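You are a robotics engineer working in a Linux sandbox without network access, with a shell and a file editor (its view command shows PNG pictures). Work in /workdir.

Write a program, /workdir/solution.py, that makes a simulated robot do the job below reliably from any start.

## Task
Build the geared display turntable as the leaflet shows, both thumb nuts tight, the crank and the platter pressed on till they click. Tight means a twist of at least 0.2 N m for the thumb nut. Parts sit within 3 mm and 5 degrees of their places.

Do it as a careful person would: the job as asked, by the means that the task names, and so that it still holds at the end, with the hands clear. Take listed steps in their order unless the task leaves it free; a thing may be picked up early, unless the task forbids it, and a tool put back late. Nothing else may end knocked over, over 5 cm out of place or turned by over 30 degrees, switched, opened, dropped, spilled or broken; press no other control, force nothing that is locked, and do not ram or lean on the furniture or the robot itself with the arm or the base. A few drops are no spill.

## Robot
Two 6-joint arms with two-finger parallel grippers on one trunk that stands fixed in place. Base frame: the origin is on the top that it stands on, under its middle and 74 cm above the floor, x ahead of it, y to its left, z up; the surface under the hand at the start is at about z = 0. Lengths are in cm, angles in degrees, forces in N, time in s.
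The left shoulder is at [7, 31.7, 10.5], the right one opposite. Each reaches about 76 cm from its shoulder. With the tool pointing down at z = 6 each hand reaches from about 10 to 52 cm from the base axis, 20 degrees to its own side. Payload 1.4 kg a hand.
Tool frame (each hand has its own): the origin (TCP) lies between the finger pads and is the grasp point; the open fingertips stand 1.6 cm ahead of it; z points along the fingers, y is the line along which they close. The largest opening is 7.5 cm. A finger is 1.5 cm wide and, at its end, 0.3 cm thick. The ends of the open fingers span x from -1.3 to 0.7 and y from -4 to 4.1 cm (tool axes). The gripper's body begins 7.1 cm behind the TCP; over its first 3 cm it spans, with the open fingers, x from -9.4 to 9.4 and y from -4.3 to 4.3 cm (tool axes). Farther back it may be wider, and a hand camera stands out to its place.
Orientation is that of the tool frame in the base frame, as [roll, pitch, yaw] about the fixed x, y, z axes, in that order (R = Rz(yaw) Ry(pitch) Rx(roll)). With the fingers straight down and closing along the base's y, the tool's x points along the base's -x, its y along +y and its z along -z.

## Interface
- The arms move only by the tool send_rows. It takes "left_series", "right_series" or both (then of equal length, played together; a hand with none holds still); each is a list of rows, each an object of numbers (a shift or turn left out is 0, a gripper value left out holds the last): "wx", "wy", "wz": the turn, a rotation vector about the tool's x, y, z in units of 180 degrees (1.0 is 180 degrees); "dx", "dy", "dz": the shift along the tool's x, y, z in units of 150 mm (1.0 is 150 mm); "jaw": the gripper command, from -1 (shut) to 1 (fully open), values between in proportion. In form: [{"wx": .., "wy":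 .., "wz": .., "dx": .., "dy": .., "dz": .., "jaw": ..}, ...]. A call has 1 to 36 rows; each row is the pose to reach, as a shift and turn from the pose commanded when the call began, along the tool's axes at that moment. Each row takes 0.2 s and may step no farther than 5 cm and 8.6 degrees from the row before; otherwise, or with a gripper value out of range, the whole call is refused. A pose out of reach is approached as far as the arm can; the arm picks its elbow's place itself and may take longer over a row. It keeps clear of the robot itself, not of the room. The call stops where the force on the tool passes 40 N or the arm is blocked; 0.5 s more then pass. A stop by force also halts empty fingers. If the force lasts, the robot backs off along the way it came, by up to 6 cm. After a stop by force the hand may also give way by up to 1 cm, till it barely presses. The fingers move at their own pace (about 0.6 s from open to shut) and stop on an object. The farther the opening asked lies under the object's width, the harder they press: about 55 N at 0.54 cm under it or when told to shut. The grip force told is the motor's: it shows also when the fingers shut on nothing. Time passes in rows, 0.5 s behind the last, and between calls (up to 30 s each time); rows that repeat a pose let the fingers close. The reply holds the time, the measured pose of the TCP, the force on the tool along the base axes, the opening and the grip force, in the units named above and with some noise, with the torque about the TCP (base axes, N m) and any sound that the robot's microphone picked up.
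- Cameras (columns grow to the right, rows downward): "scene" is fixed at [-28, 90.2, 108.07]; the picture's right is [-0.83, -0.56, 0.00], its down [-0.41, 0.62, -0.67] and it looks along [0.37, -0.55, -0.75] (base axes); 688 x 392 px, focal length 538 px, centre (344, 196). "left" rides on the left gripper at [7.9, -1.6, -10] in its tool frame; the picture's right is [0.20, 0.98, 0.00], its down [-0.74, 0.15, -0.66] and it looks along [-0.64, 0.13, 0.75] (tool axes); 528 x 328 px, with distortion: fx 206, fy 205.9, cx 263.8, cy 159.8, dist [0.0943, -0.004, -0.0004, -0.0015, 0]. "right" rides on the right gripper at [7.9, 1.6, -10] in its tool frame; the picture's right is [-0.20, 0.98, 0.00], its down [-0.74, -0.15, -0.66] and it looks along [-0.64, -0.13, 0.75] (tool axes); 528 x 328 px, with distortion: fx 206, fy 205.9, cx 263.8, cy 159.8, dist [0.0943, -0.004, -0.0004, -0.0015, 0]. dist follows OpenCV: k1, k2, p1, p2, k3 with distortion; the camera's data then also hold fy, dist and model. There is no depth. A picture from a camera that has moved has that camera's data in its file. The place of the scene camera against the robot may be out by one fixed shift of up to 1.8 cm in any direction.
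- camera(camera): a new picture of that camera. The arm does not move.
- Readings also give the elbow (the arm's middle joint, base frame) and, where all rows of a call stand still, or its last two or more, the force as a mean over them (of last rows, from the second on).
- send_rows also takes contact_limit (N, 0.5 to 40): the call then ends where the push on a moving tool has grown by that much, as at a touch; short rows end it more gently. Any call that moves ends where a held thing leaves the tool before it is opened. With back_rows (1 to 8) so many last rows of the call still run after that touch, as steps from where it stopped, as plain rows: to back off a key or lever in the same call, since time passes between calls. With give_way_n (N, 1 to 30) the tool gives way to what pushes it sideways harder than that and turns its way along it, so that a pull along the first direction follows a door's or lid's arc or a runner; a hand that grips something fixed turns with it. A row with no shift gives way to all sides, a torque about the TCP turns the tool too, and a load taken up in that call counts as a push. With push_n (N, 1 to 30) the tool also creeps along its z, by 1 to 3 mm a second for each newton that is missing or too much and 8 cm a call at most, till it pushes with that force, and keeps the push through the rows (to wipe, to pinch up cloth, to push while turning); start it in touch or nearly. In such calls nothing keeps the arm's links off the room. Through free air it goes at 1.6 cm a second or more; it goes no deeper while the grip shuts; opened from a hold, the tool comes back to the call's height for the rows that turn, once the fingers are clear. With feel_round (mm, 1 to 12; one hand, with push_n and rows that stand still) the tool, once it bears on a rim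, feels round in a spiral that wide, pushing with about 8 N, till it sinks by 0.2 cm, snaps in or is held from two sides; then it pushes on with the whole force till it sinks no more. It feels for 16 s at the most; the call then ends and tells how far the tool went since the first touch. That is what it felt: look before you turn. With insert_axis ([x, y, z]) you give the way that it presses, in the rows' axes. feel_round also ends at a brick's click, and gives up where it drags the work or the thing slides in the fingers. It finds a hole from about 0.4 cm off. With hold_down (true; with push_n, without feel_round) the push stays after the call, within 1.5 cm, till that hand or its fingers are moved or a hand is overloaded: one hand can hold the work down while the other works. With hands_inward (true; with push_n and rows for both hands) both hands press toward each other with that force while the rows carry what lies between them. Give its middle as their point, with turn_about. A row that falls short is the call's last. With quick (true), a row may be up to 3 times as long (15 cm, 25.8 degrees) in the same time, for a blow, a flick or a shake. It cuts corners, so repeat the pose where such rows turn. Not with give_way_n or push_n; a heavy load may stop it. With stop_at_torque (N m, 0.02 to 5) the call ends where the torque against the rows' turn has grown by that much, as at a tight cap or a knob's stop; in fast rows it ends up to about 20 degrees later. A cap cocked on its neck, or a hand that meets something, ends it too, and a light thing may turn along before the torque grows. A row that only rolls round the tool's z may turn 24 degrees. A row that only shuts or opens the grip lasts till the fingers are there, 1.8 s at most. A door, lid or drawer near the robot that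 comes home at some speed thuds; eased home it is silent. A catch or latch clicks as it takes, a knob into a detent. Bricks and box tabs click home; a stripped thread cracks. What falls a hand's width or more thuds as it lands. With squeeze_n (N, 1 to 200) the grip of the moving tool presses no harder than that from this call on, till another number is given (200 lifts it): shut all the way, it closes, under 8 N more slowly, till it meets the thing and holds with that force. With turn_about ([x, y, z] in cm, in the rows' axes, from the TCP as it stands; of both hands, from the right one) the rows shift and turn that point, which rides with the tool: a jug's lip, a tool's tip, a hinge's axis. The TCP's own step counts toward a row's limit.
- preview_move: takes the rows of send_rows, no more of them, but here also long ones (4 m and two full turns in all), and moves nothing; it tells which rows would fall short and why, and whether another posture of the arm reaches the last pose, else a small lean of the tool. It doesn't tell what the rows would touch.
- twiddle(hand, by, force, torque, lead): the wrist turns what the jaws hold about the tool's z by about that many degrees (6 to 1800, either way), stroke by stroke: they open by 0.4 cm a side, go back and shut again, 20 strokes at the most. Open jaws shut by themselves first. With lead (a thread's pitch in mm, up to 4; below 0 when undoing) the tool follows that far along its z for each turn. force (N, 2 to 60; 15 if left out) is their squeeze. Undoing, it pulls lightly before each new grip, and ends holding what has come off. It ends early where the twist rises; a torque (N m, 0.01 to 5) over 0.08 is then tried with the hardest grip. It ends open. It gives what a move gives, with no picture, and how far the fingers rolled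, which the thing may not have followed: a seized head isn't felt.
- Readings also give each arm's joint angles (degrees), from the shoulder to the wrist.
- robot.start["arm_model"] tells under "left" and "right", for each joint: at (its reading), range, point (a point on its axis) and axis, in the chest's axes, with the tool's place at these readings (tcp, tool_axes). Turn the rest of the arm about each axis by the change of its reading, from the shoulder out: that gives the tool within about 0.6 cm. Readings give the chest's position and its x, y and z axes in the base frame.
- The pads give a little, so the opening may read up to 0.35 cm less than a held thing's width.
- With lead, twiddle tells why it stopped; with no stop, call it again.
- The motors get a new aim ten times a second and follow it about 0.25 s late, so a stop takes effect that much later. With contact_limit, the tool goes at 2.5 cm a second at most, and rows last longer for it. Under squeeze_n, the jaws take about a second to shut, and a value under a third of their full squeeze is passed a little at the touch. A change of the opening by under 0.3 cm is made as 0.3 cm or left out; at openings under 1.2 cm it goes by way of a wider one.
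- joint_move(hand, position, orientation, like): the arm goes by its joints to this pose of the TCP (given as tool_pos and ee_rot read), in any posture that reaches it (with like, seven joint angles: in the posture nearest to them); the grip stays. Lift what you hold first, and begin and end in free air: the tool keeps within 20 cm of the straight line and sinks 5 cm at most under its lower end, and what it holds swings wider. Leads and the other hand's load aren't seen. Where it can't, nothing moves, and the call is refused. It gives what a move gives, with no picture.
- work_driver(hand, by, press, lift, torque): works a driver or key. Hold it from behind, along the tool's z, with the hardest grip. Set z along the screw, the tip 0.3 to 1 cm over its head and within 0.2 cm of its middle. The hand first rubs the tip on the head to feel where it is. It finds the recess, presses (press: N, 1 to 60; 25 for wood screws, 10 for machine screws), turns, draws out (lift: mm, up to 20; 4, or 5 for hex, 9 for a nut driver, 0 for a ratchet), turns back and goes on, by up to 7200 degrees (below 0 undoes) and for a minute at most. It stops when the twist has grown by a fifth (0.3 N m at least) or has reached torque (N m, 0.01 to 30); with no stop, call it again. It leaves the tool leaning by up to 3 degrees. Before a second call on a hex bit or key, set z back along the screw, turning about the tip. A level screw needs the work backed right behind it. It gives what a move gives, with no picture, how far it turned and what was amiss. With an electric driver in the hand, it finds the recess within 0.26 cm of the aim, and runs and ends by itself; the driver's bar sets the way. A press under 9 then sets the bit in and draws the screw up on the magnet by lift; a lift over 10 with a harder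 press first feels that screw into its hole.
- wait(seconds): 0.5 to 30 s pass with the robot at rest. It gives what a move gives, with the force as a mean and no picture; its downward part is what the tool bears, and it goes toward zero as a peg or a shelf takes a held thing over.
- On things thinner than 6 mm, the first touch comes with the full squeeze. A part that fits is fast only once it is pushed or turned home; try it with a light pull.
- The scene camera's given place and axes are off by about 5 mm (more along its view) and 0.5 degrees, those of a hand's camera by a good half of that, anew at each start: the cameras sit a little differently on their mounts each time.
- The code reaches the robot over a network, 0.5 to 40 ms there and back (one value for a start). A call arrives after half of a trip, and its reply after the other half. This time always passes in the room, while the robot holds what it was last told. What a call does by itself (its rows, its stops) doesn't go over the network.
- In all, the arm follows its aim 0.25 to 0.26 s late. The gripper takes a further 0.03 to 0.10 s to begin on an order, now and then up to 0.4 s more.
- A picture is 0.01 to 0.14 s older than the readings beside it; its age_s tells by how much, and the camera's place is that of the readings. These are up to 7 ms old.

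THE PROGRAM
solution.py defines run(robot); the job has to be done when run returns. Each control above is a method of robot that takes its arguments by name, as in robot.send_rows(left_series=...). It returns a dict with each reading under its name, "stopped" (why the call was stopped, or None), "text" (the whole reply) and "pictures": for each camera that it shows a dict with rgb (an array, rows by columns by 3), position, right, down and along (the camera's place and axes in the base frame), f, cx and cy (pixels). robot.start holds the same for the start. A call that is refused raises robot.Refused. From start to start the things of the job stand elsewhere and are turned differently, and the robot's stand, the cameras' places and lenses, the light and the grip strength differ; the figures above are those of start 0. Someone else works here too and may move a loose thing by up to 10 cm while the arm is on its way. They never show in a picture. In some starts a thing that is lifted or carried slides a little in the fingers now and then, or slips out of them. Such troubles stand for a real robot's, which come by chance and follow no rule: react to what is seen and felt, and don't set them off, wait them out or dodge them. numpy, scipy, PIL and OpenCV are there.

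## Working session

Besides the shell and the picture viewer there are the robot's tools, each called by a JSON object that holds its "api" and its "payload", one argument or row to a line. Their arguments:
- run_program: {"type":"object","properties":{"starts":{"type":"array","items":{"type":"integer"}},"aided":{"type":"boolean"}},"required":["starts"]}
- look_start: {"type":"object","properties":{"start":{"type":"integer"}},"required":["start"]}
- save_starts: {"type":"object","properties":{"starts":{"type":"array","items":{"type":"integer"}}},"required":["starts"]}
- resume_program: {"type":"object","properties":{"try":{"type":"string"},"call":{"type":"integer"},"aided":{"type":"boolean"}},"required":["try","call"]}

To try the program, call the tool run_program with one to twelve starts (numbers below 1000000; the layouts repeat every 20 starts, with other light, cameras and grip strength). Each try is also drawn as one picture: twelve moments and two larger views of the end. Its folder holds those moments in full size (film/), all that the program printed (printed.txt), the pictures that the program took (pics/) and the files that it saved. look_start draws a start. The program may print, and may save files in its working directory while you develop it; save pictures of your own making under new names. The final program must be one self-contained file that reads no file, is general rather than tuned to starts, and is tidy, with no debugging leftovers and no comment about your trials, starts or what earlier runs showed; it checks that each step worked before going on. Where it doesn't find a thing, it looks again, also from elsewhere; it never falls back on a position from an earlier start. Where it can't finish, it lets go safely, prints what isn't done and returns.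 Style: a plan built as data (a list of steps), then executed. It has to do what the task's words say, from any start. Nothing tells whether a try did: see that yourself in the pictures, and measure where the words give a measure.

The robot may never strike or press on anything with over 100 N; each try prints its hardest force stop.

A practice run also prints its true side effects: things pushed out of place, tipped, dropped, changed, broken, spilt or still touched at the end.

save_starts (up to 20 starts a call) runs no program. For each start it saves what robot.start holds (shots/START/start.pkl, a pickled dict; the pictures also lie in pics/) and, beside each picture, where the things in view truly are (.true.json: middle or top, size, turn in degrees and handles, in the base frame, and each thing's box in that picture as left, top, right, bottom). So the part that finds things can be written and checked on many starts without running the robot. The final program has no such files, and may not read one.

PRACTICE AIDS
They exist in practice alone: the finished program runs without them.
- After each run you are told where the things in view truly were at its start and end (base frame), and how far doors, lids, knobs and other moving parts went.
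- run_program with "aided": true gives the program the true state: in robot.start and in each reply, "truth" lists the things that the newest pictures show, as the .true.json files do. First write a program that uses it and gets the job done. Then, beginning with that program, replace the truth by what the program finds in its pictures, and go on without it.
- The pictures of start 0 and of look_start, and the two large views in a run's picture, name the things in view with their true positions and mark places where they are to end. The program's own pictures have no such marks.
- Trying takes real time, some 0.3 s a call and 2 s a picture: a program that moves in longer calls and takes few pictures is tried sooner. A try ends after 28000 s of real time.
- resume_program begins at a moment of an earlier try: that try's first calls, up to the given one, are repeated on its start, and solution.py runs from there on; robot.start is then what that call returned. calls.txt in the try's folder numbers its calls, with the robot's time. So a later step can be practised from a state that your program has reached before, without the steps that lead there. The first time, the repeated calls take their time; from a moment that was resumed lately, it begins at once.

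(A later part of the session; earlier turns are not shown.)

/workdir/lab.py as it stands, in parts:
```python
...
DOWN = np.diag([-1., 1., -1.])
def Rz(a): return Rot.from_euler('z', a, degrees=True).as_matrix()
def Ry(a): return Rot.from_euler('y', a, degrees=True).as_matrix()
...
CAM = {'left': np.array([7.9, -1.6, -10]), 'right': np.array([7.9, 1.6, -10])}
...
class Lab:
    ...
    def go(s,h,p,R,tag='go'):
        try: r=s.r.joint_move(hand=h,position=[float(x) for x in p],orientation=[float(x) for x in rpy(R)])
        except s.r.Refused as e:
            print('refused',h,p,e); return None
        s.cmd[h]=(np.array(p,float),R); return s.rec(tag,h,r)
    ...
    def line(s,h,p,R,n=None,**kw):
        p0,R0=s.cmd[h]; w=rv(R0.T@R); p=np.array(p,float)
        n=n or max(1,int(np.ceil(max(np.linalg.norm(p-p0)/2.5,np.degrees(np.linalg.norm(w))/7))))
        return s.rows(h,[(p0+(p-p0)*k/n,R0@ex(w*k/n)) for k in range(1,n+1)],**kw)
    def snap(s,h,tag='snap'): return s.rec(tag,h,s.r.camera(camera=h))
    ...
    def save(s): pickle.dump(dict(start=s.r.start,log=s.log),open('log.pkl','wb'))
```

```bash
cd /workdir; cat > solution.py <<'EOF'
import sys; sys.path.insert(0,'/workdir')
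from lab import *
def run(robot):
    L=Lab(robot)
    T={t['name']:t for t in robot.start['truth']}
    B=np.array(T['turntable base']['centre'])*[1,1,0]+[0,0,1.5]
    SH={'left':np.array([6,30.]),'right':np.array([6,-30.])}
    def look(h,target,dist,dyaw,tilt,up,tag):
        d=np.array(target[:2])-SH[h]; yaw=np.degrees(np.arctan2(d[1],d[0]))+dyaw
        R=Rz(yaw)@Ry(-tilt)@DOWN
        a=np.radians(40-up); ray=np.array([-np.sin(a),0.13*(1 if h=='left' else -1),np.cos(a)]); ray/=np.linalg.norm(ray)
        p=np.array(target)-dist*(R@ray)-R@CAM[h]
        p[2]=max(p[2],8.6)
        if L.go(h,p,R):
            L.line(h,p,R,n=4); L.snap(h,tag)
    for h in ('left','right'):
        L.go(h,[28,SH[h][1],16],DOWN); L.line(h,*L.cmd[h],n=3); L.snap(h,'home')
    for h in ('left','right'):
        for dy,tilt,dist,up in [(0,0,20,22),(40,0,20,22),(80,0,20,22),(80,20,19,20),(40,30,17,20),(0,30,17,20),(0,45,20,22),(-40,30,17,20),(-80,20,19,20),(-80,0,20,22),(-40,0,20,22),(0,10,28,20),(-60,0,28,20),(60,0,28,20)]:
            look(h,B,dist,dy,tilt,up,'base')
        L.go(h,[28,SH[h][1],16],DOWN)
        t=np.array(T['gear tray' if h=='left' else 'platter tray']['centre'])
        for dy,tilt,dist,up in [(0,0,26,18),(40,0,24,20),(80,0,24,20),(-40,0,24,20),(-80,0,24,20),(0,20,22,18),(60,25,20,18),(-60,25,20,18),(100,35,18,18),(-100,35,18,18)]:
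            look(h,t,dist,dy,tilt,up,'tray')
        L.go(h,[28,SH[h][1],16],DOWN)
    # fingers seen by the other hand
    for h,o in (('left','right'),('right','left')):
        s=1 if h=='left' else -1
        for dyaw in (0,50,100):
            R=Rz(-s*(50-dyaw))@DOWN; p=np.array([22,s*10,10.])
            if not L.go(h,p,R): continue
            for jaw in (1,-0.4,-1):
                L.line(h,p,R,n=4,jaw=jaw)
                if jaw==1: look(o,p+[0,0,0],21,0,50,18,'fing_o')
                else: L.snap(o,'fing_o')
                if dyaw==0: L.snap(h,'fing_own')
        L.line(h,p,R,n=4,jaw=1)
        L.go(o,[28,SH[o][1],16],DOWN); L.go(h,[28,SH[h][1],16],DOWN)
    L.save()
EOF
```

```text
(no output)
```

{"api": "run_program", "payload": {
  "starts": [1,3],
  "aided": true
}}

```text
start 1: the program ran to its end; ended at 151 s after 194 calls; force stops 0; side effects: none; picture: runs/005_start1/film.png
truly, at the start (base frame, cm): turntable base middle [25.2, -2.4, 2.8], turned 18.0 degrees; axle middle [23.2, 24.8, 3.0], turned -93.0 degrees; small gear middle [33.7, 30.5, 2.4], turned -93.0 degrees; double gear middle [33.4, 23.8, 1.4], turned -93.0 degrees; tall gear middle [31.6, 13.8, 3.0], turned -34.0 degrees; spacer middle [28.1, 27.4, 1.8], turned -93.0 degrees; spacer middle [24.1, 27.6, 1.8], turned -56.0 degrees; bridge middle [21.6, -28.8, 1.7], turned -88.0 degrees; thumb nut middle [35.5, -26.1, 1.2], turned 97.0 degrees; thumb nut middle [27.2, -25.3, 1.2], turned -88.0 degrees; hand crank middle [33.9, -21.3, 1.9], turned -88.0 degrees; platter middle [30.8, -36.2, 2.3], turned -33.0 degrees; platter tray middle [28.7, -28.5, 0.7], turned -88.0 degrees; gear tray middle [29.4, 23.5, 1.0], turned -93.0 degrees; turntable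 leaflet middle [52.8, -3.6, 13.3], turned -93.0 degrees
truly, at the end (base frame, cm): turntable base middle [25.2, -2.4, 2.8], turned 18.0 degrees; axle middle [23.2, 24.8, 3.0], turned -93.0 degrees; axle middle [23.0, 20.8, 3.0], turned -93.0 degrees; small gear middle [33.7, 30.5, 2.4], turned -93.0 degrees; double gear middle [33.4, 23.8, 1.4], turned -93.0 degrees; tall gear middle [31.6, 13.8, 3.0], turned -34.0 degrees; spacer middle [28.1, 27.4, 1.8], turned -93.0 degrees; spacer middle [24.1, 27.6, 1.8], turned -56.0 degrees; bridge middle [21.6, -28.8, 1.7], turned -88.0 degrees; thumb nut middle [35.5, -26.1, 1.2], turned 97.0 degrees; thumb nut middle [27.2, -25.3, 1.2], turned -88.0 degrees; hand crank middle [33.9, -21.3, 1.9], turned -88.0 degrees; platter middle [30.8, -36.2, 2.3], turned -33.0 degrees; platter tray middle [28.7, -28.5, 0.7], turned -88.0 degrees; gear tray middle [29.4, 23.5, 1.0], turned -93.0 degrees; turntable leaflet middle [52.8, -3.6, 13.3], turned -93.0 degrees
refused left [24.23 -0.02 17.59] it found no way there; nothing moved
refused left [23.63 -4.43 17.59] it found no way there; nothing moved
refused left [29.85 20.68  8.6 ] it found no way there; nothing moved
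refused left [29.94 26.3   8.6 ] it found no way there; nothing moved
refused right [23.78 -0.26 17.59] it found no way there; nothing moved
refused right [24.06 -4.7  17.59] it found no way there; nothing moved
refused right [ 28.66 -31.36   8.6 ] it found no way there; nothing moved
refused right [ 29.72 -25.83   8.6 ] it found no way there; nothing moved
refused right [18.35  3.85 16.06] it found no way there; nothing moved
refused right [18.35  3.85 16.06] it found no way there; nothing moved
refused left [18.35 -3.85 16.06] it found no way there; nothing moved
refused left [18.35 -3.85 16.06] it found no way there; nothing moved
refused left [18.35 -3.85 16.06] it found no way there; nothing moved

start 3: the program ran to its end; ended at 164 s after 200 calls; force stops 1, the hardest at 46 N; side effects: none; picture: runs/005_start3/film.png
truly, at the start (base frame, cm): turntable base middle [21.7, 5.9, 2.8], turned -90.0 degrees; axle middle [22.3, 30.5, 3.0], turned -90.0 degrees; axle middle [22.3, 26.5, 3.0], turned -90.0 degrees; axle middle [22.3, 22.5, 3.0], turned -90.0 degrees; small gear middle [30.6, 36.4, 2.4], turned -76.0 degrees; double gear middle [32.5, 30.0, 1.4], turned -90.0 degrees; tall gear middle [31.8, 20.6, 3.1], turned -112.0 degrees; spacer middle [26.5, 36.9, 1.8], turned 71.0 degrees; spacer middle [26.9, 31.7, 1.8], turned -158.0 degrees; bridge middle [22.3, -22.5, 1.7], turned -90.0 degrees; thumb nut middle [28.1, -14.0, 1.2], turned -90.0 degrees; thumb nut middle [26.3, -18.1, 1.2], turned -90.0 degrees; hand crank middle [35.0, -15.5, 1.9], turned -90.0 degrees; platter middle [35.4, -31.5, 2.3], turned 52.0 degrees; gear tray middle [28.5, 29.5, 1.0], turned -90.0 degrees; platter tray middle [29.5, -22.5,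 0.7], turned -90.0 degrees
truly, at the end (base frame, cm): turntable base middle [21.7, 5.9, 2.8], turned -90.0 degrees; axle middle [22.3, 30.5, 3.0], turned -90.0 degrees; axle middle [22.3, 26.5, 3.0], turned -90.0 degrees; axle middle [22.3, 22.5, 3.0], turned -90.0 degrees; small gear middle [30.6, 36.4, 2.4], turned -76.0 degrees; double gear middle [32.5, 30.0, 1.4], turned -90.0 degrees; tall gear middle [31.8, 20.6, 3.1], turned -112.0 degrees; spacer middle [26.5, 36.9, 1.8], turned 71.0 degrees; spacer middle [26.9, 31.7, 1.8], turned -158.0 degrees; bridge middle [22.3, -22.5, 1.7], turned -90.0 degrees; thumb nut middle [28.1, -14.0, 1.2], turned -90.0 degrees; thumb nut middle [26.3, -18.1, 1.2], turned -90.0 degrees; hand crank middle [35.0, -15.5, 1.9], turned -90.0 degrees; platter middle [35.4, -31.5, 2.3], turned 52.0 degrees; platter tray middle [29.5, -22.5, 0.7], turned -90.0 degrees; turntable leaflet middle [55.3, 7.9, 13.3], turned -93.0 degrees
refused left [29.63 26.88  8.6 ] it found no way there; nothing moved
refused left [28.33 32.35  8.6 ] it found no way there; nothing moved
refused right [19.89  7.72 17.59] it found no way there; nothing moved
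refused right [21.03  3.42 17.59] it found no way there; nothing moved
refused right [ 30.15 -25.28   8.6 ] it found no way there; nothing moved
refused right [ 29.84 -19.67   8.6 ] it found no way there; nothing moved
refused right [18.35  3.85 16.06] it found no way there; nothing moved
refused right [18.35  3.85 16.06] it found no way there; nothing moved
refused left [18.35 -3.85 16.06] it found no way there; nothing moved
refused left [18.35 -3.85 16.06] it found no way there; nothing moved
refused right [28, np.float64(-30.0), 16] it found no way there; nothing moved
```

```bash
cd /workdir; cat > ml.py <<'EOF'
import pickle, numpy as np
from PIL import Image, ImageDraw
def load(run): return pickle.load(open(f'runs/{run}/log.pkl','rb'))
def pics(D,tag=None):
    return [e for e in D['log'] if e['r'].get('pictures') and (tag is None or e['tag']==tag)]
def sheet(arrs,out='v/a.png',cols=4,scale=1.0,labels=None):
    ims=[Image.fromarray(a).resize((int(a.shape[1]*scale),int(a.shape[0]*scale)),Image.BICUBIC) for a in arrs]
    w=max(i.width for i in ims);h=max(i.height for i in ims)
    W=Image.new('RGB',(w*cols,h*((len(ims)+cols-1)//cols)))
    for i,im in enumerate(ims):
        ImageDraw.Draw(im).text((3,3),str(i if labels is None else labels[i]),fill=(0,255,0))
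        W.paste(im,(w*(i%cols),h*(i//cols)))
    W.save(out)
EOF
python3 -c "
from ml import *
D=load('005_start3')
for e in D['log']:
    if e['r']['stopped']: print(e['tag'],e['h'],e['cmd'][0],e['r']['stopped'],e['r']['text'][:600])
P=pics(D,'base')
sheet([e['r']['pictures'][e['h']]['rgb'][:230] for e in P],cols=4,scale=0.9)
D=load('005_start1')
P=pics(D,'fing_o')+pics(D,'fing_own')
sheet([e['r']['pictures'][e['h']]['rgb'] for e in P],'v/b.png',cols=4,scale=0.9)
"
```

```text
go left [28. 30. 16.] stopped (right hand): the force on the tool passed its limit at 46 N (the readings are from after the stop) (hand on the other arm); the commanded pose is now the measured one clock: 164.3
left_tool_pos: [27.11, 4.43, 21.06]
left_ee_rot: [-152.8, 28.6, 152.1]
left_force: [2.8, -0.4, 1.3]
left_ft_torque: [0.04, 0.06, -0.02]
left_grip_width: 7.51
left_grasp_force: 0.1
left_joint angles: [38.6, -5.9, 0.0, 96.8, 56.4, 68.3, 10.1]
left_elbow: [5.4, 30.49, 36.79]
right_tool_pos: [32.0, -3.75, 12.17]
right_ee_rot: [158.9, -3.7, 110.5]
right_force: [1.5, 1.0, 0.0]
right_ft_torque: [0.01, -0.04, -0.01]
right_grip_width: 7.51
right_grasp_force: 0.1
right_joint angles: [40.6, -0.9, 0.0, 110.6, 49.2, 93.9, 110.1]
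right_elbow: [7.2, -29.01, 36.88]
chest position: [0.01, 0.02, 10
```

View /workdir/v/a.png

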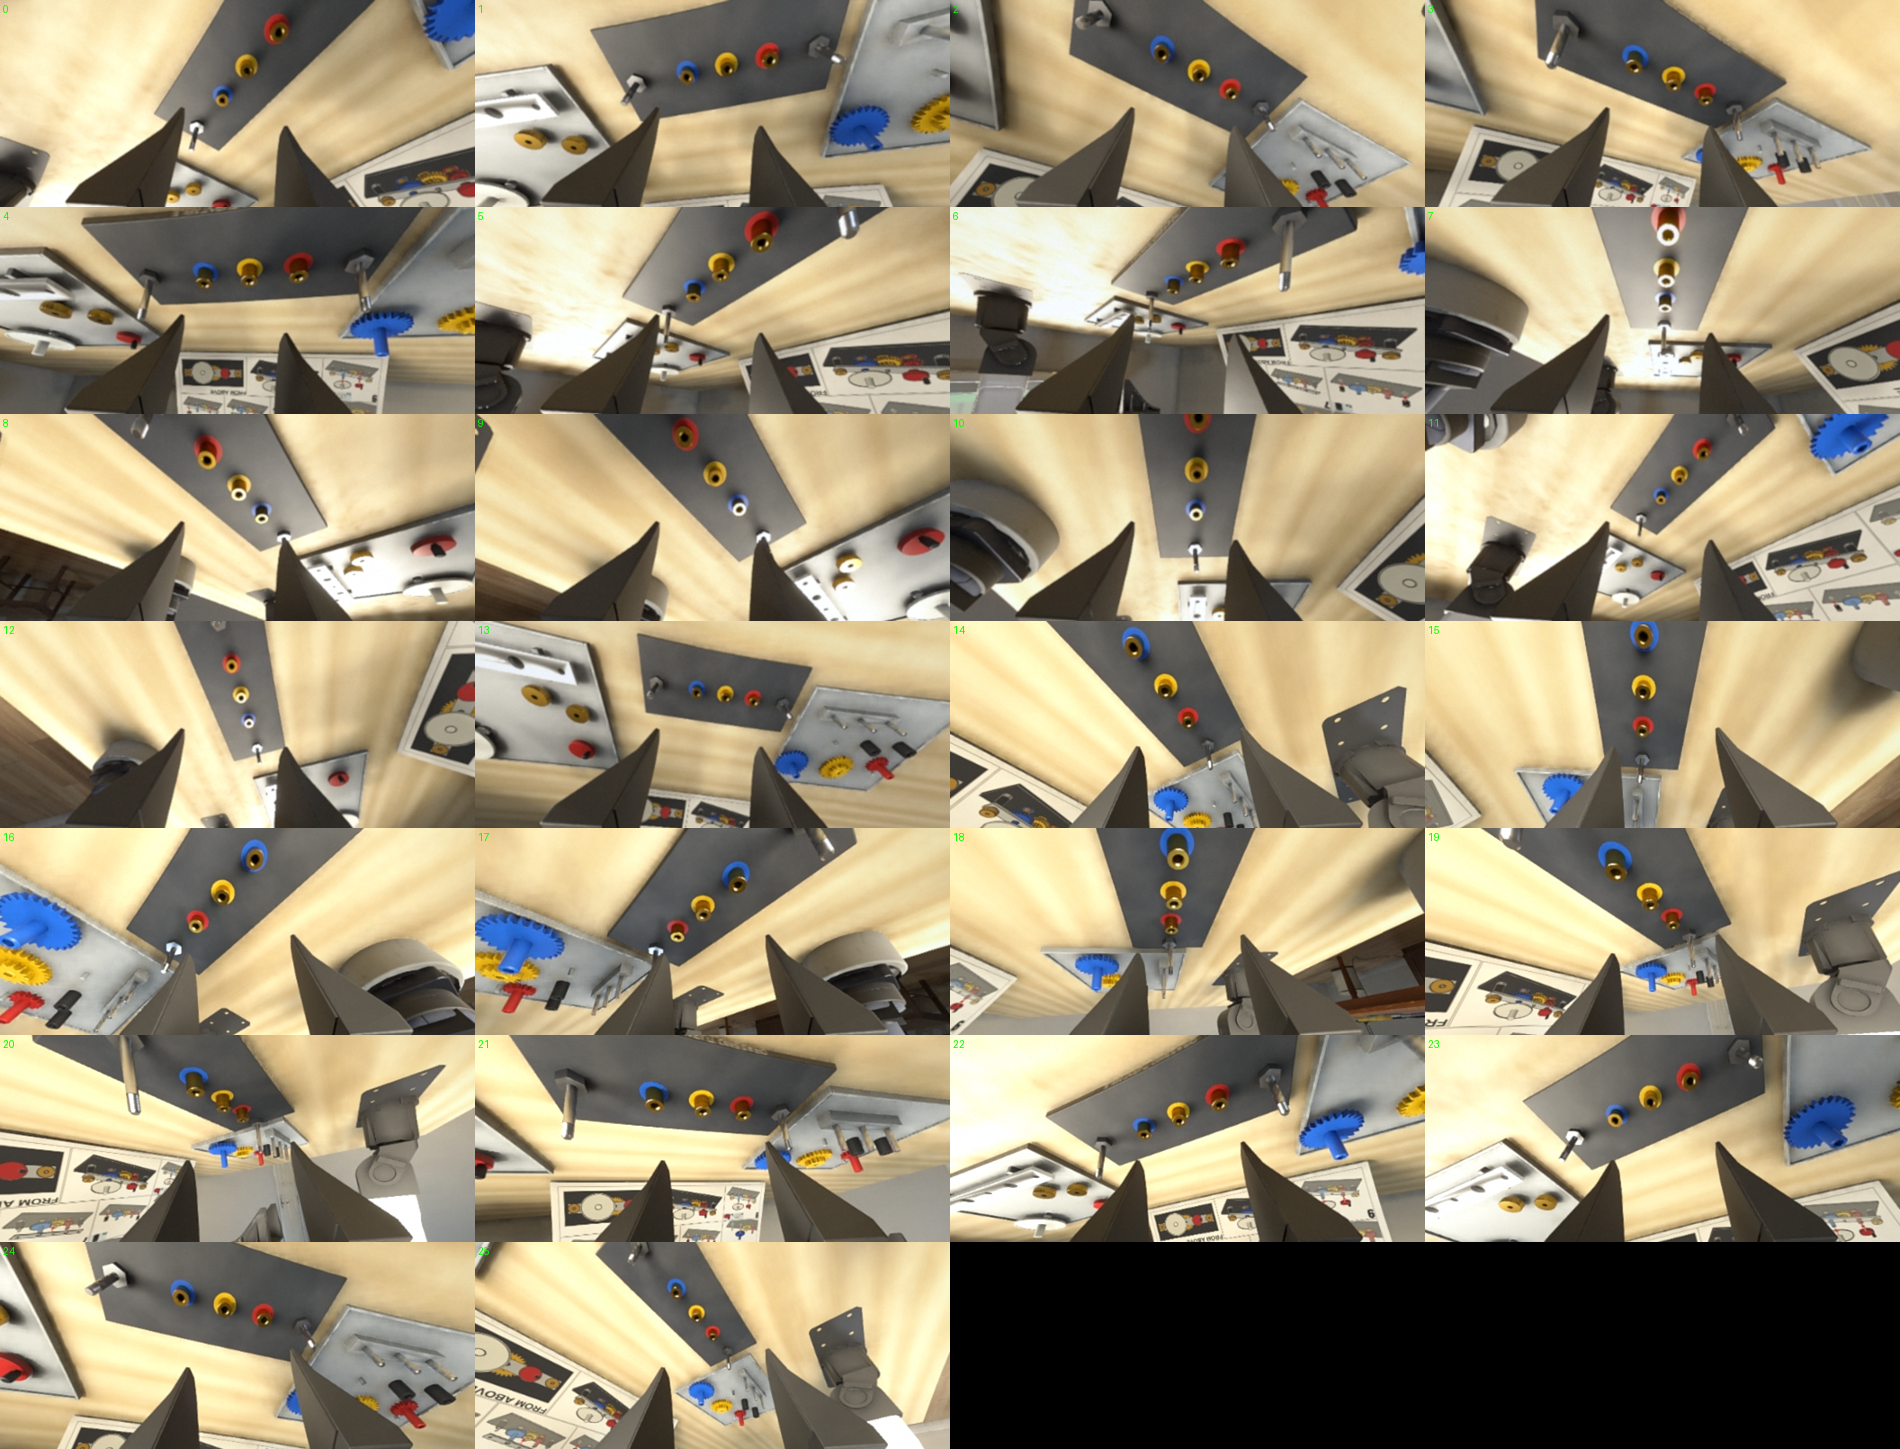

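View /workdir/v/b.png

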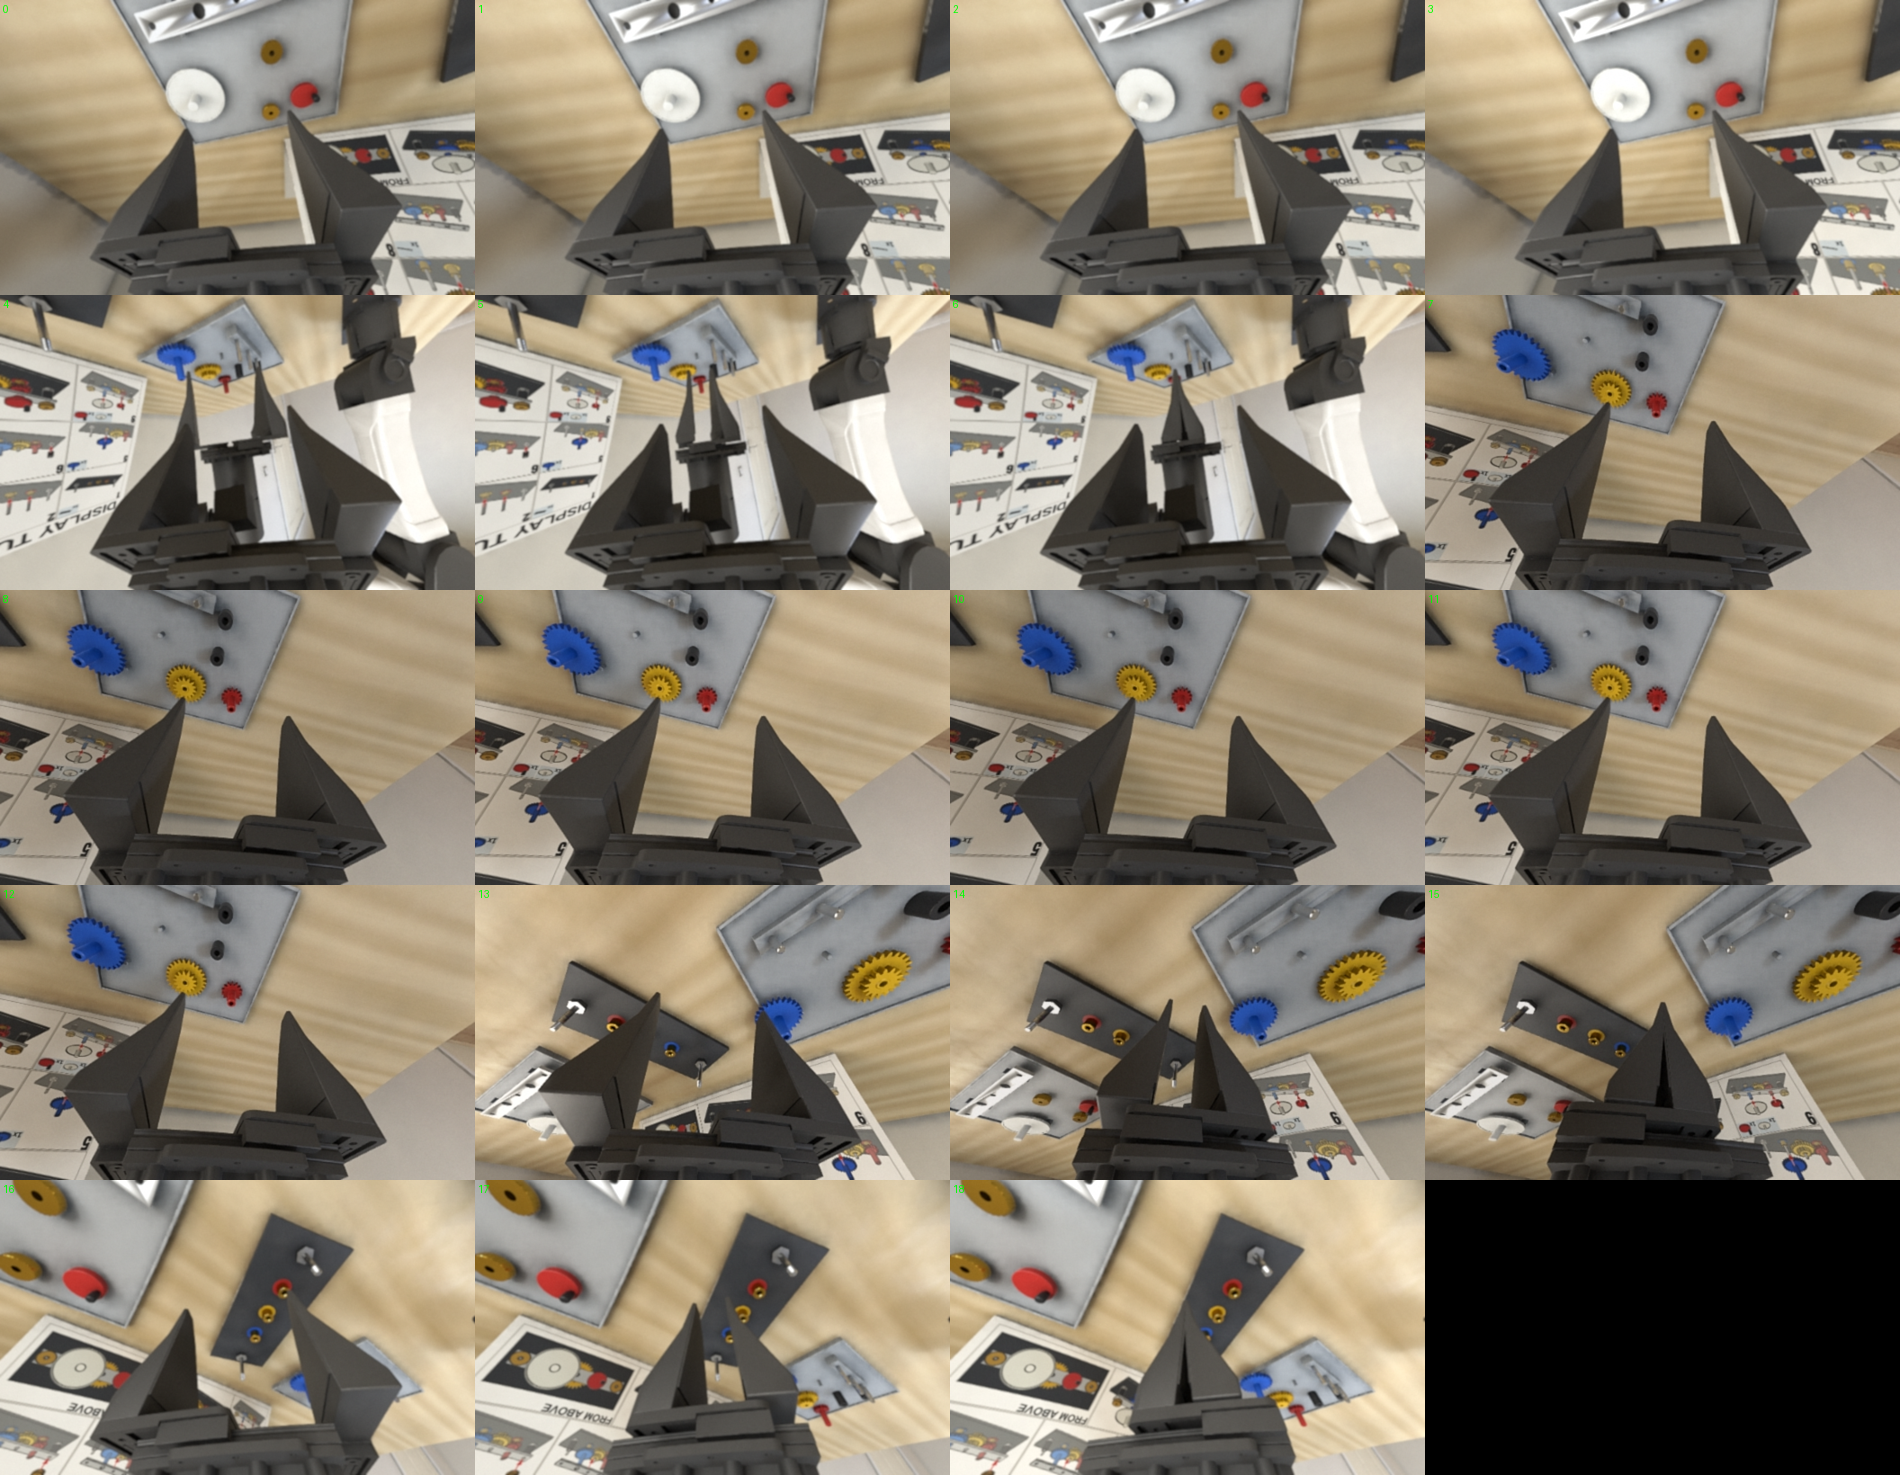

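```bash
cd /workdir; python3 -c "
from ml import *
D=load('005_start3')
P=pics(D,'base')
a=P[21]['r']['pictures']['right']['rgb'][0:130,60:400]
b=P[4]['r']['pictures']['left']['rgb'][0:160,130:470]
c=P[16]['r']['pictures']['right']['rgb'][50:230,0:340]
sheet([a,b,c],cols=1,scale=3.6)
D=load('005_start1')
P=pics(D,'tray')
sheet([e['r']['pictures'][e['h']]['rgb'][:200,40:480] for e in P],'v/b.png',cols=4,scale=1.1)
"
```

```text
(no output)
```

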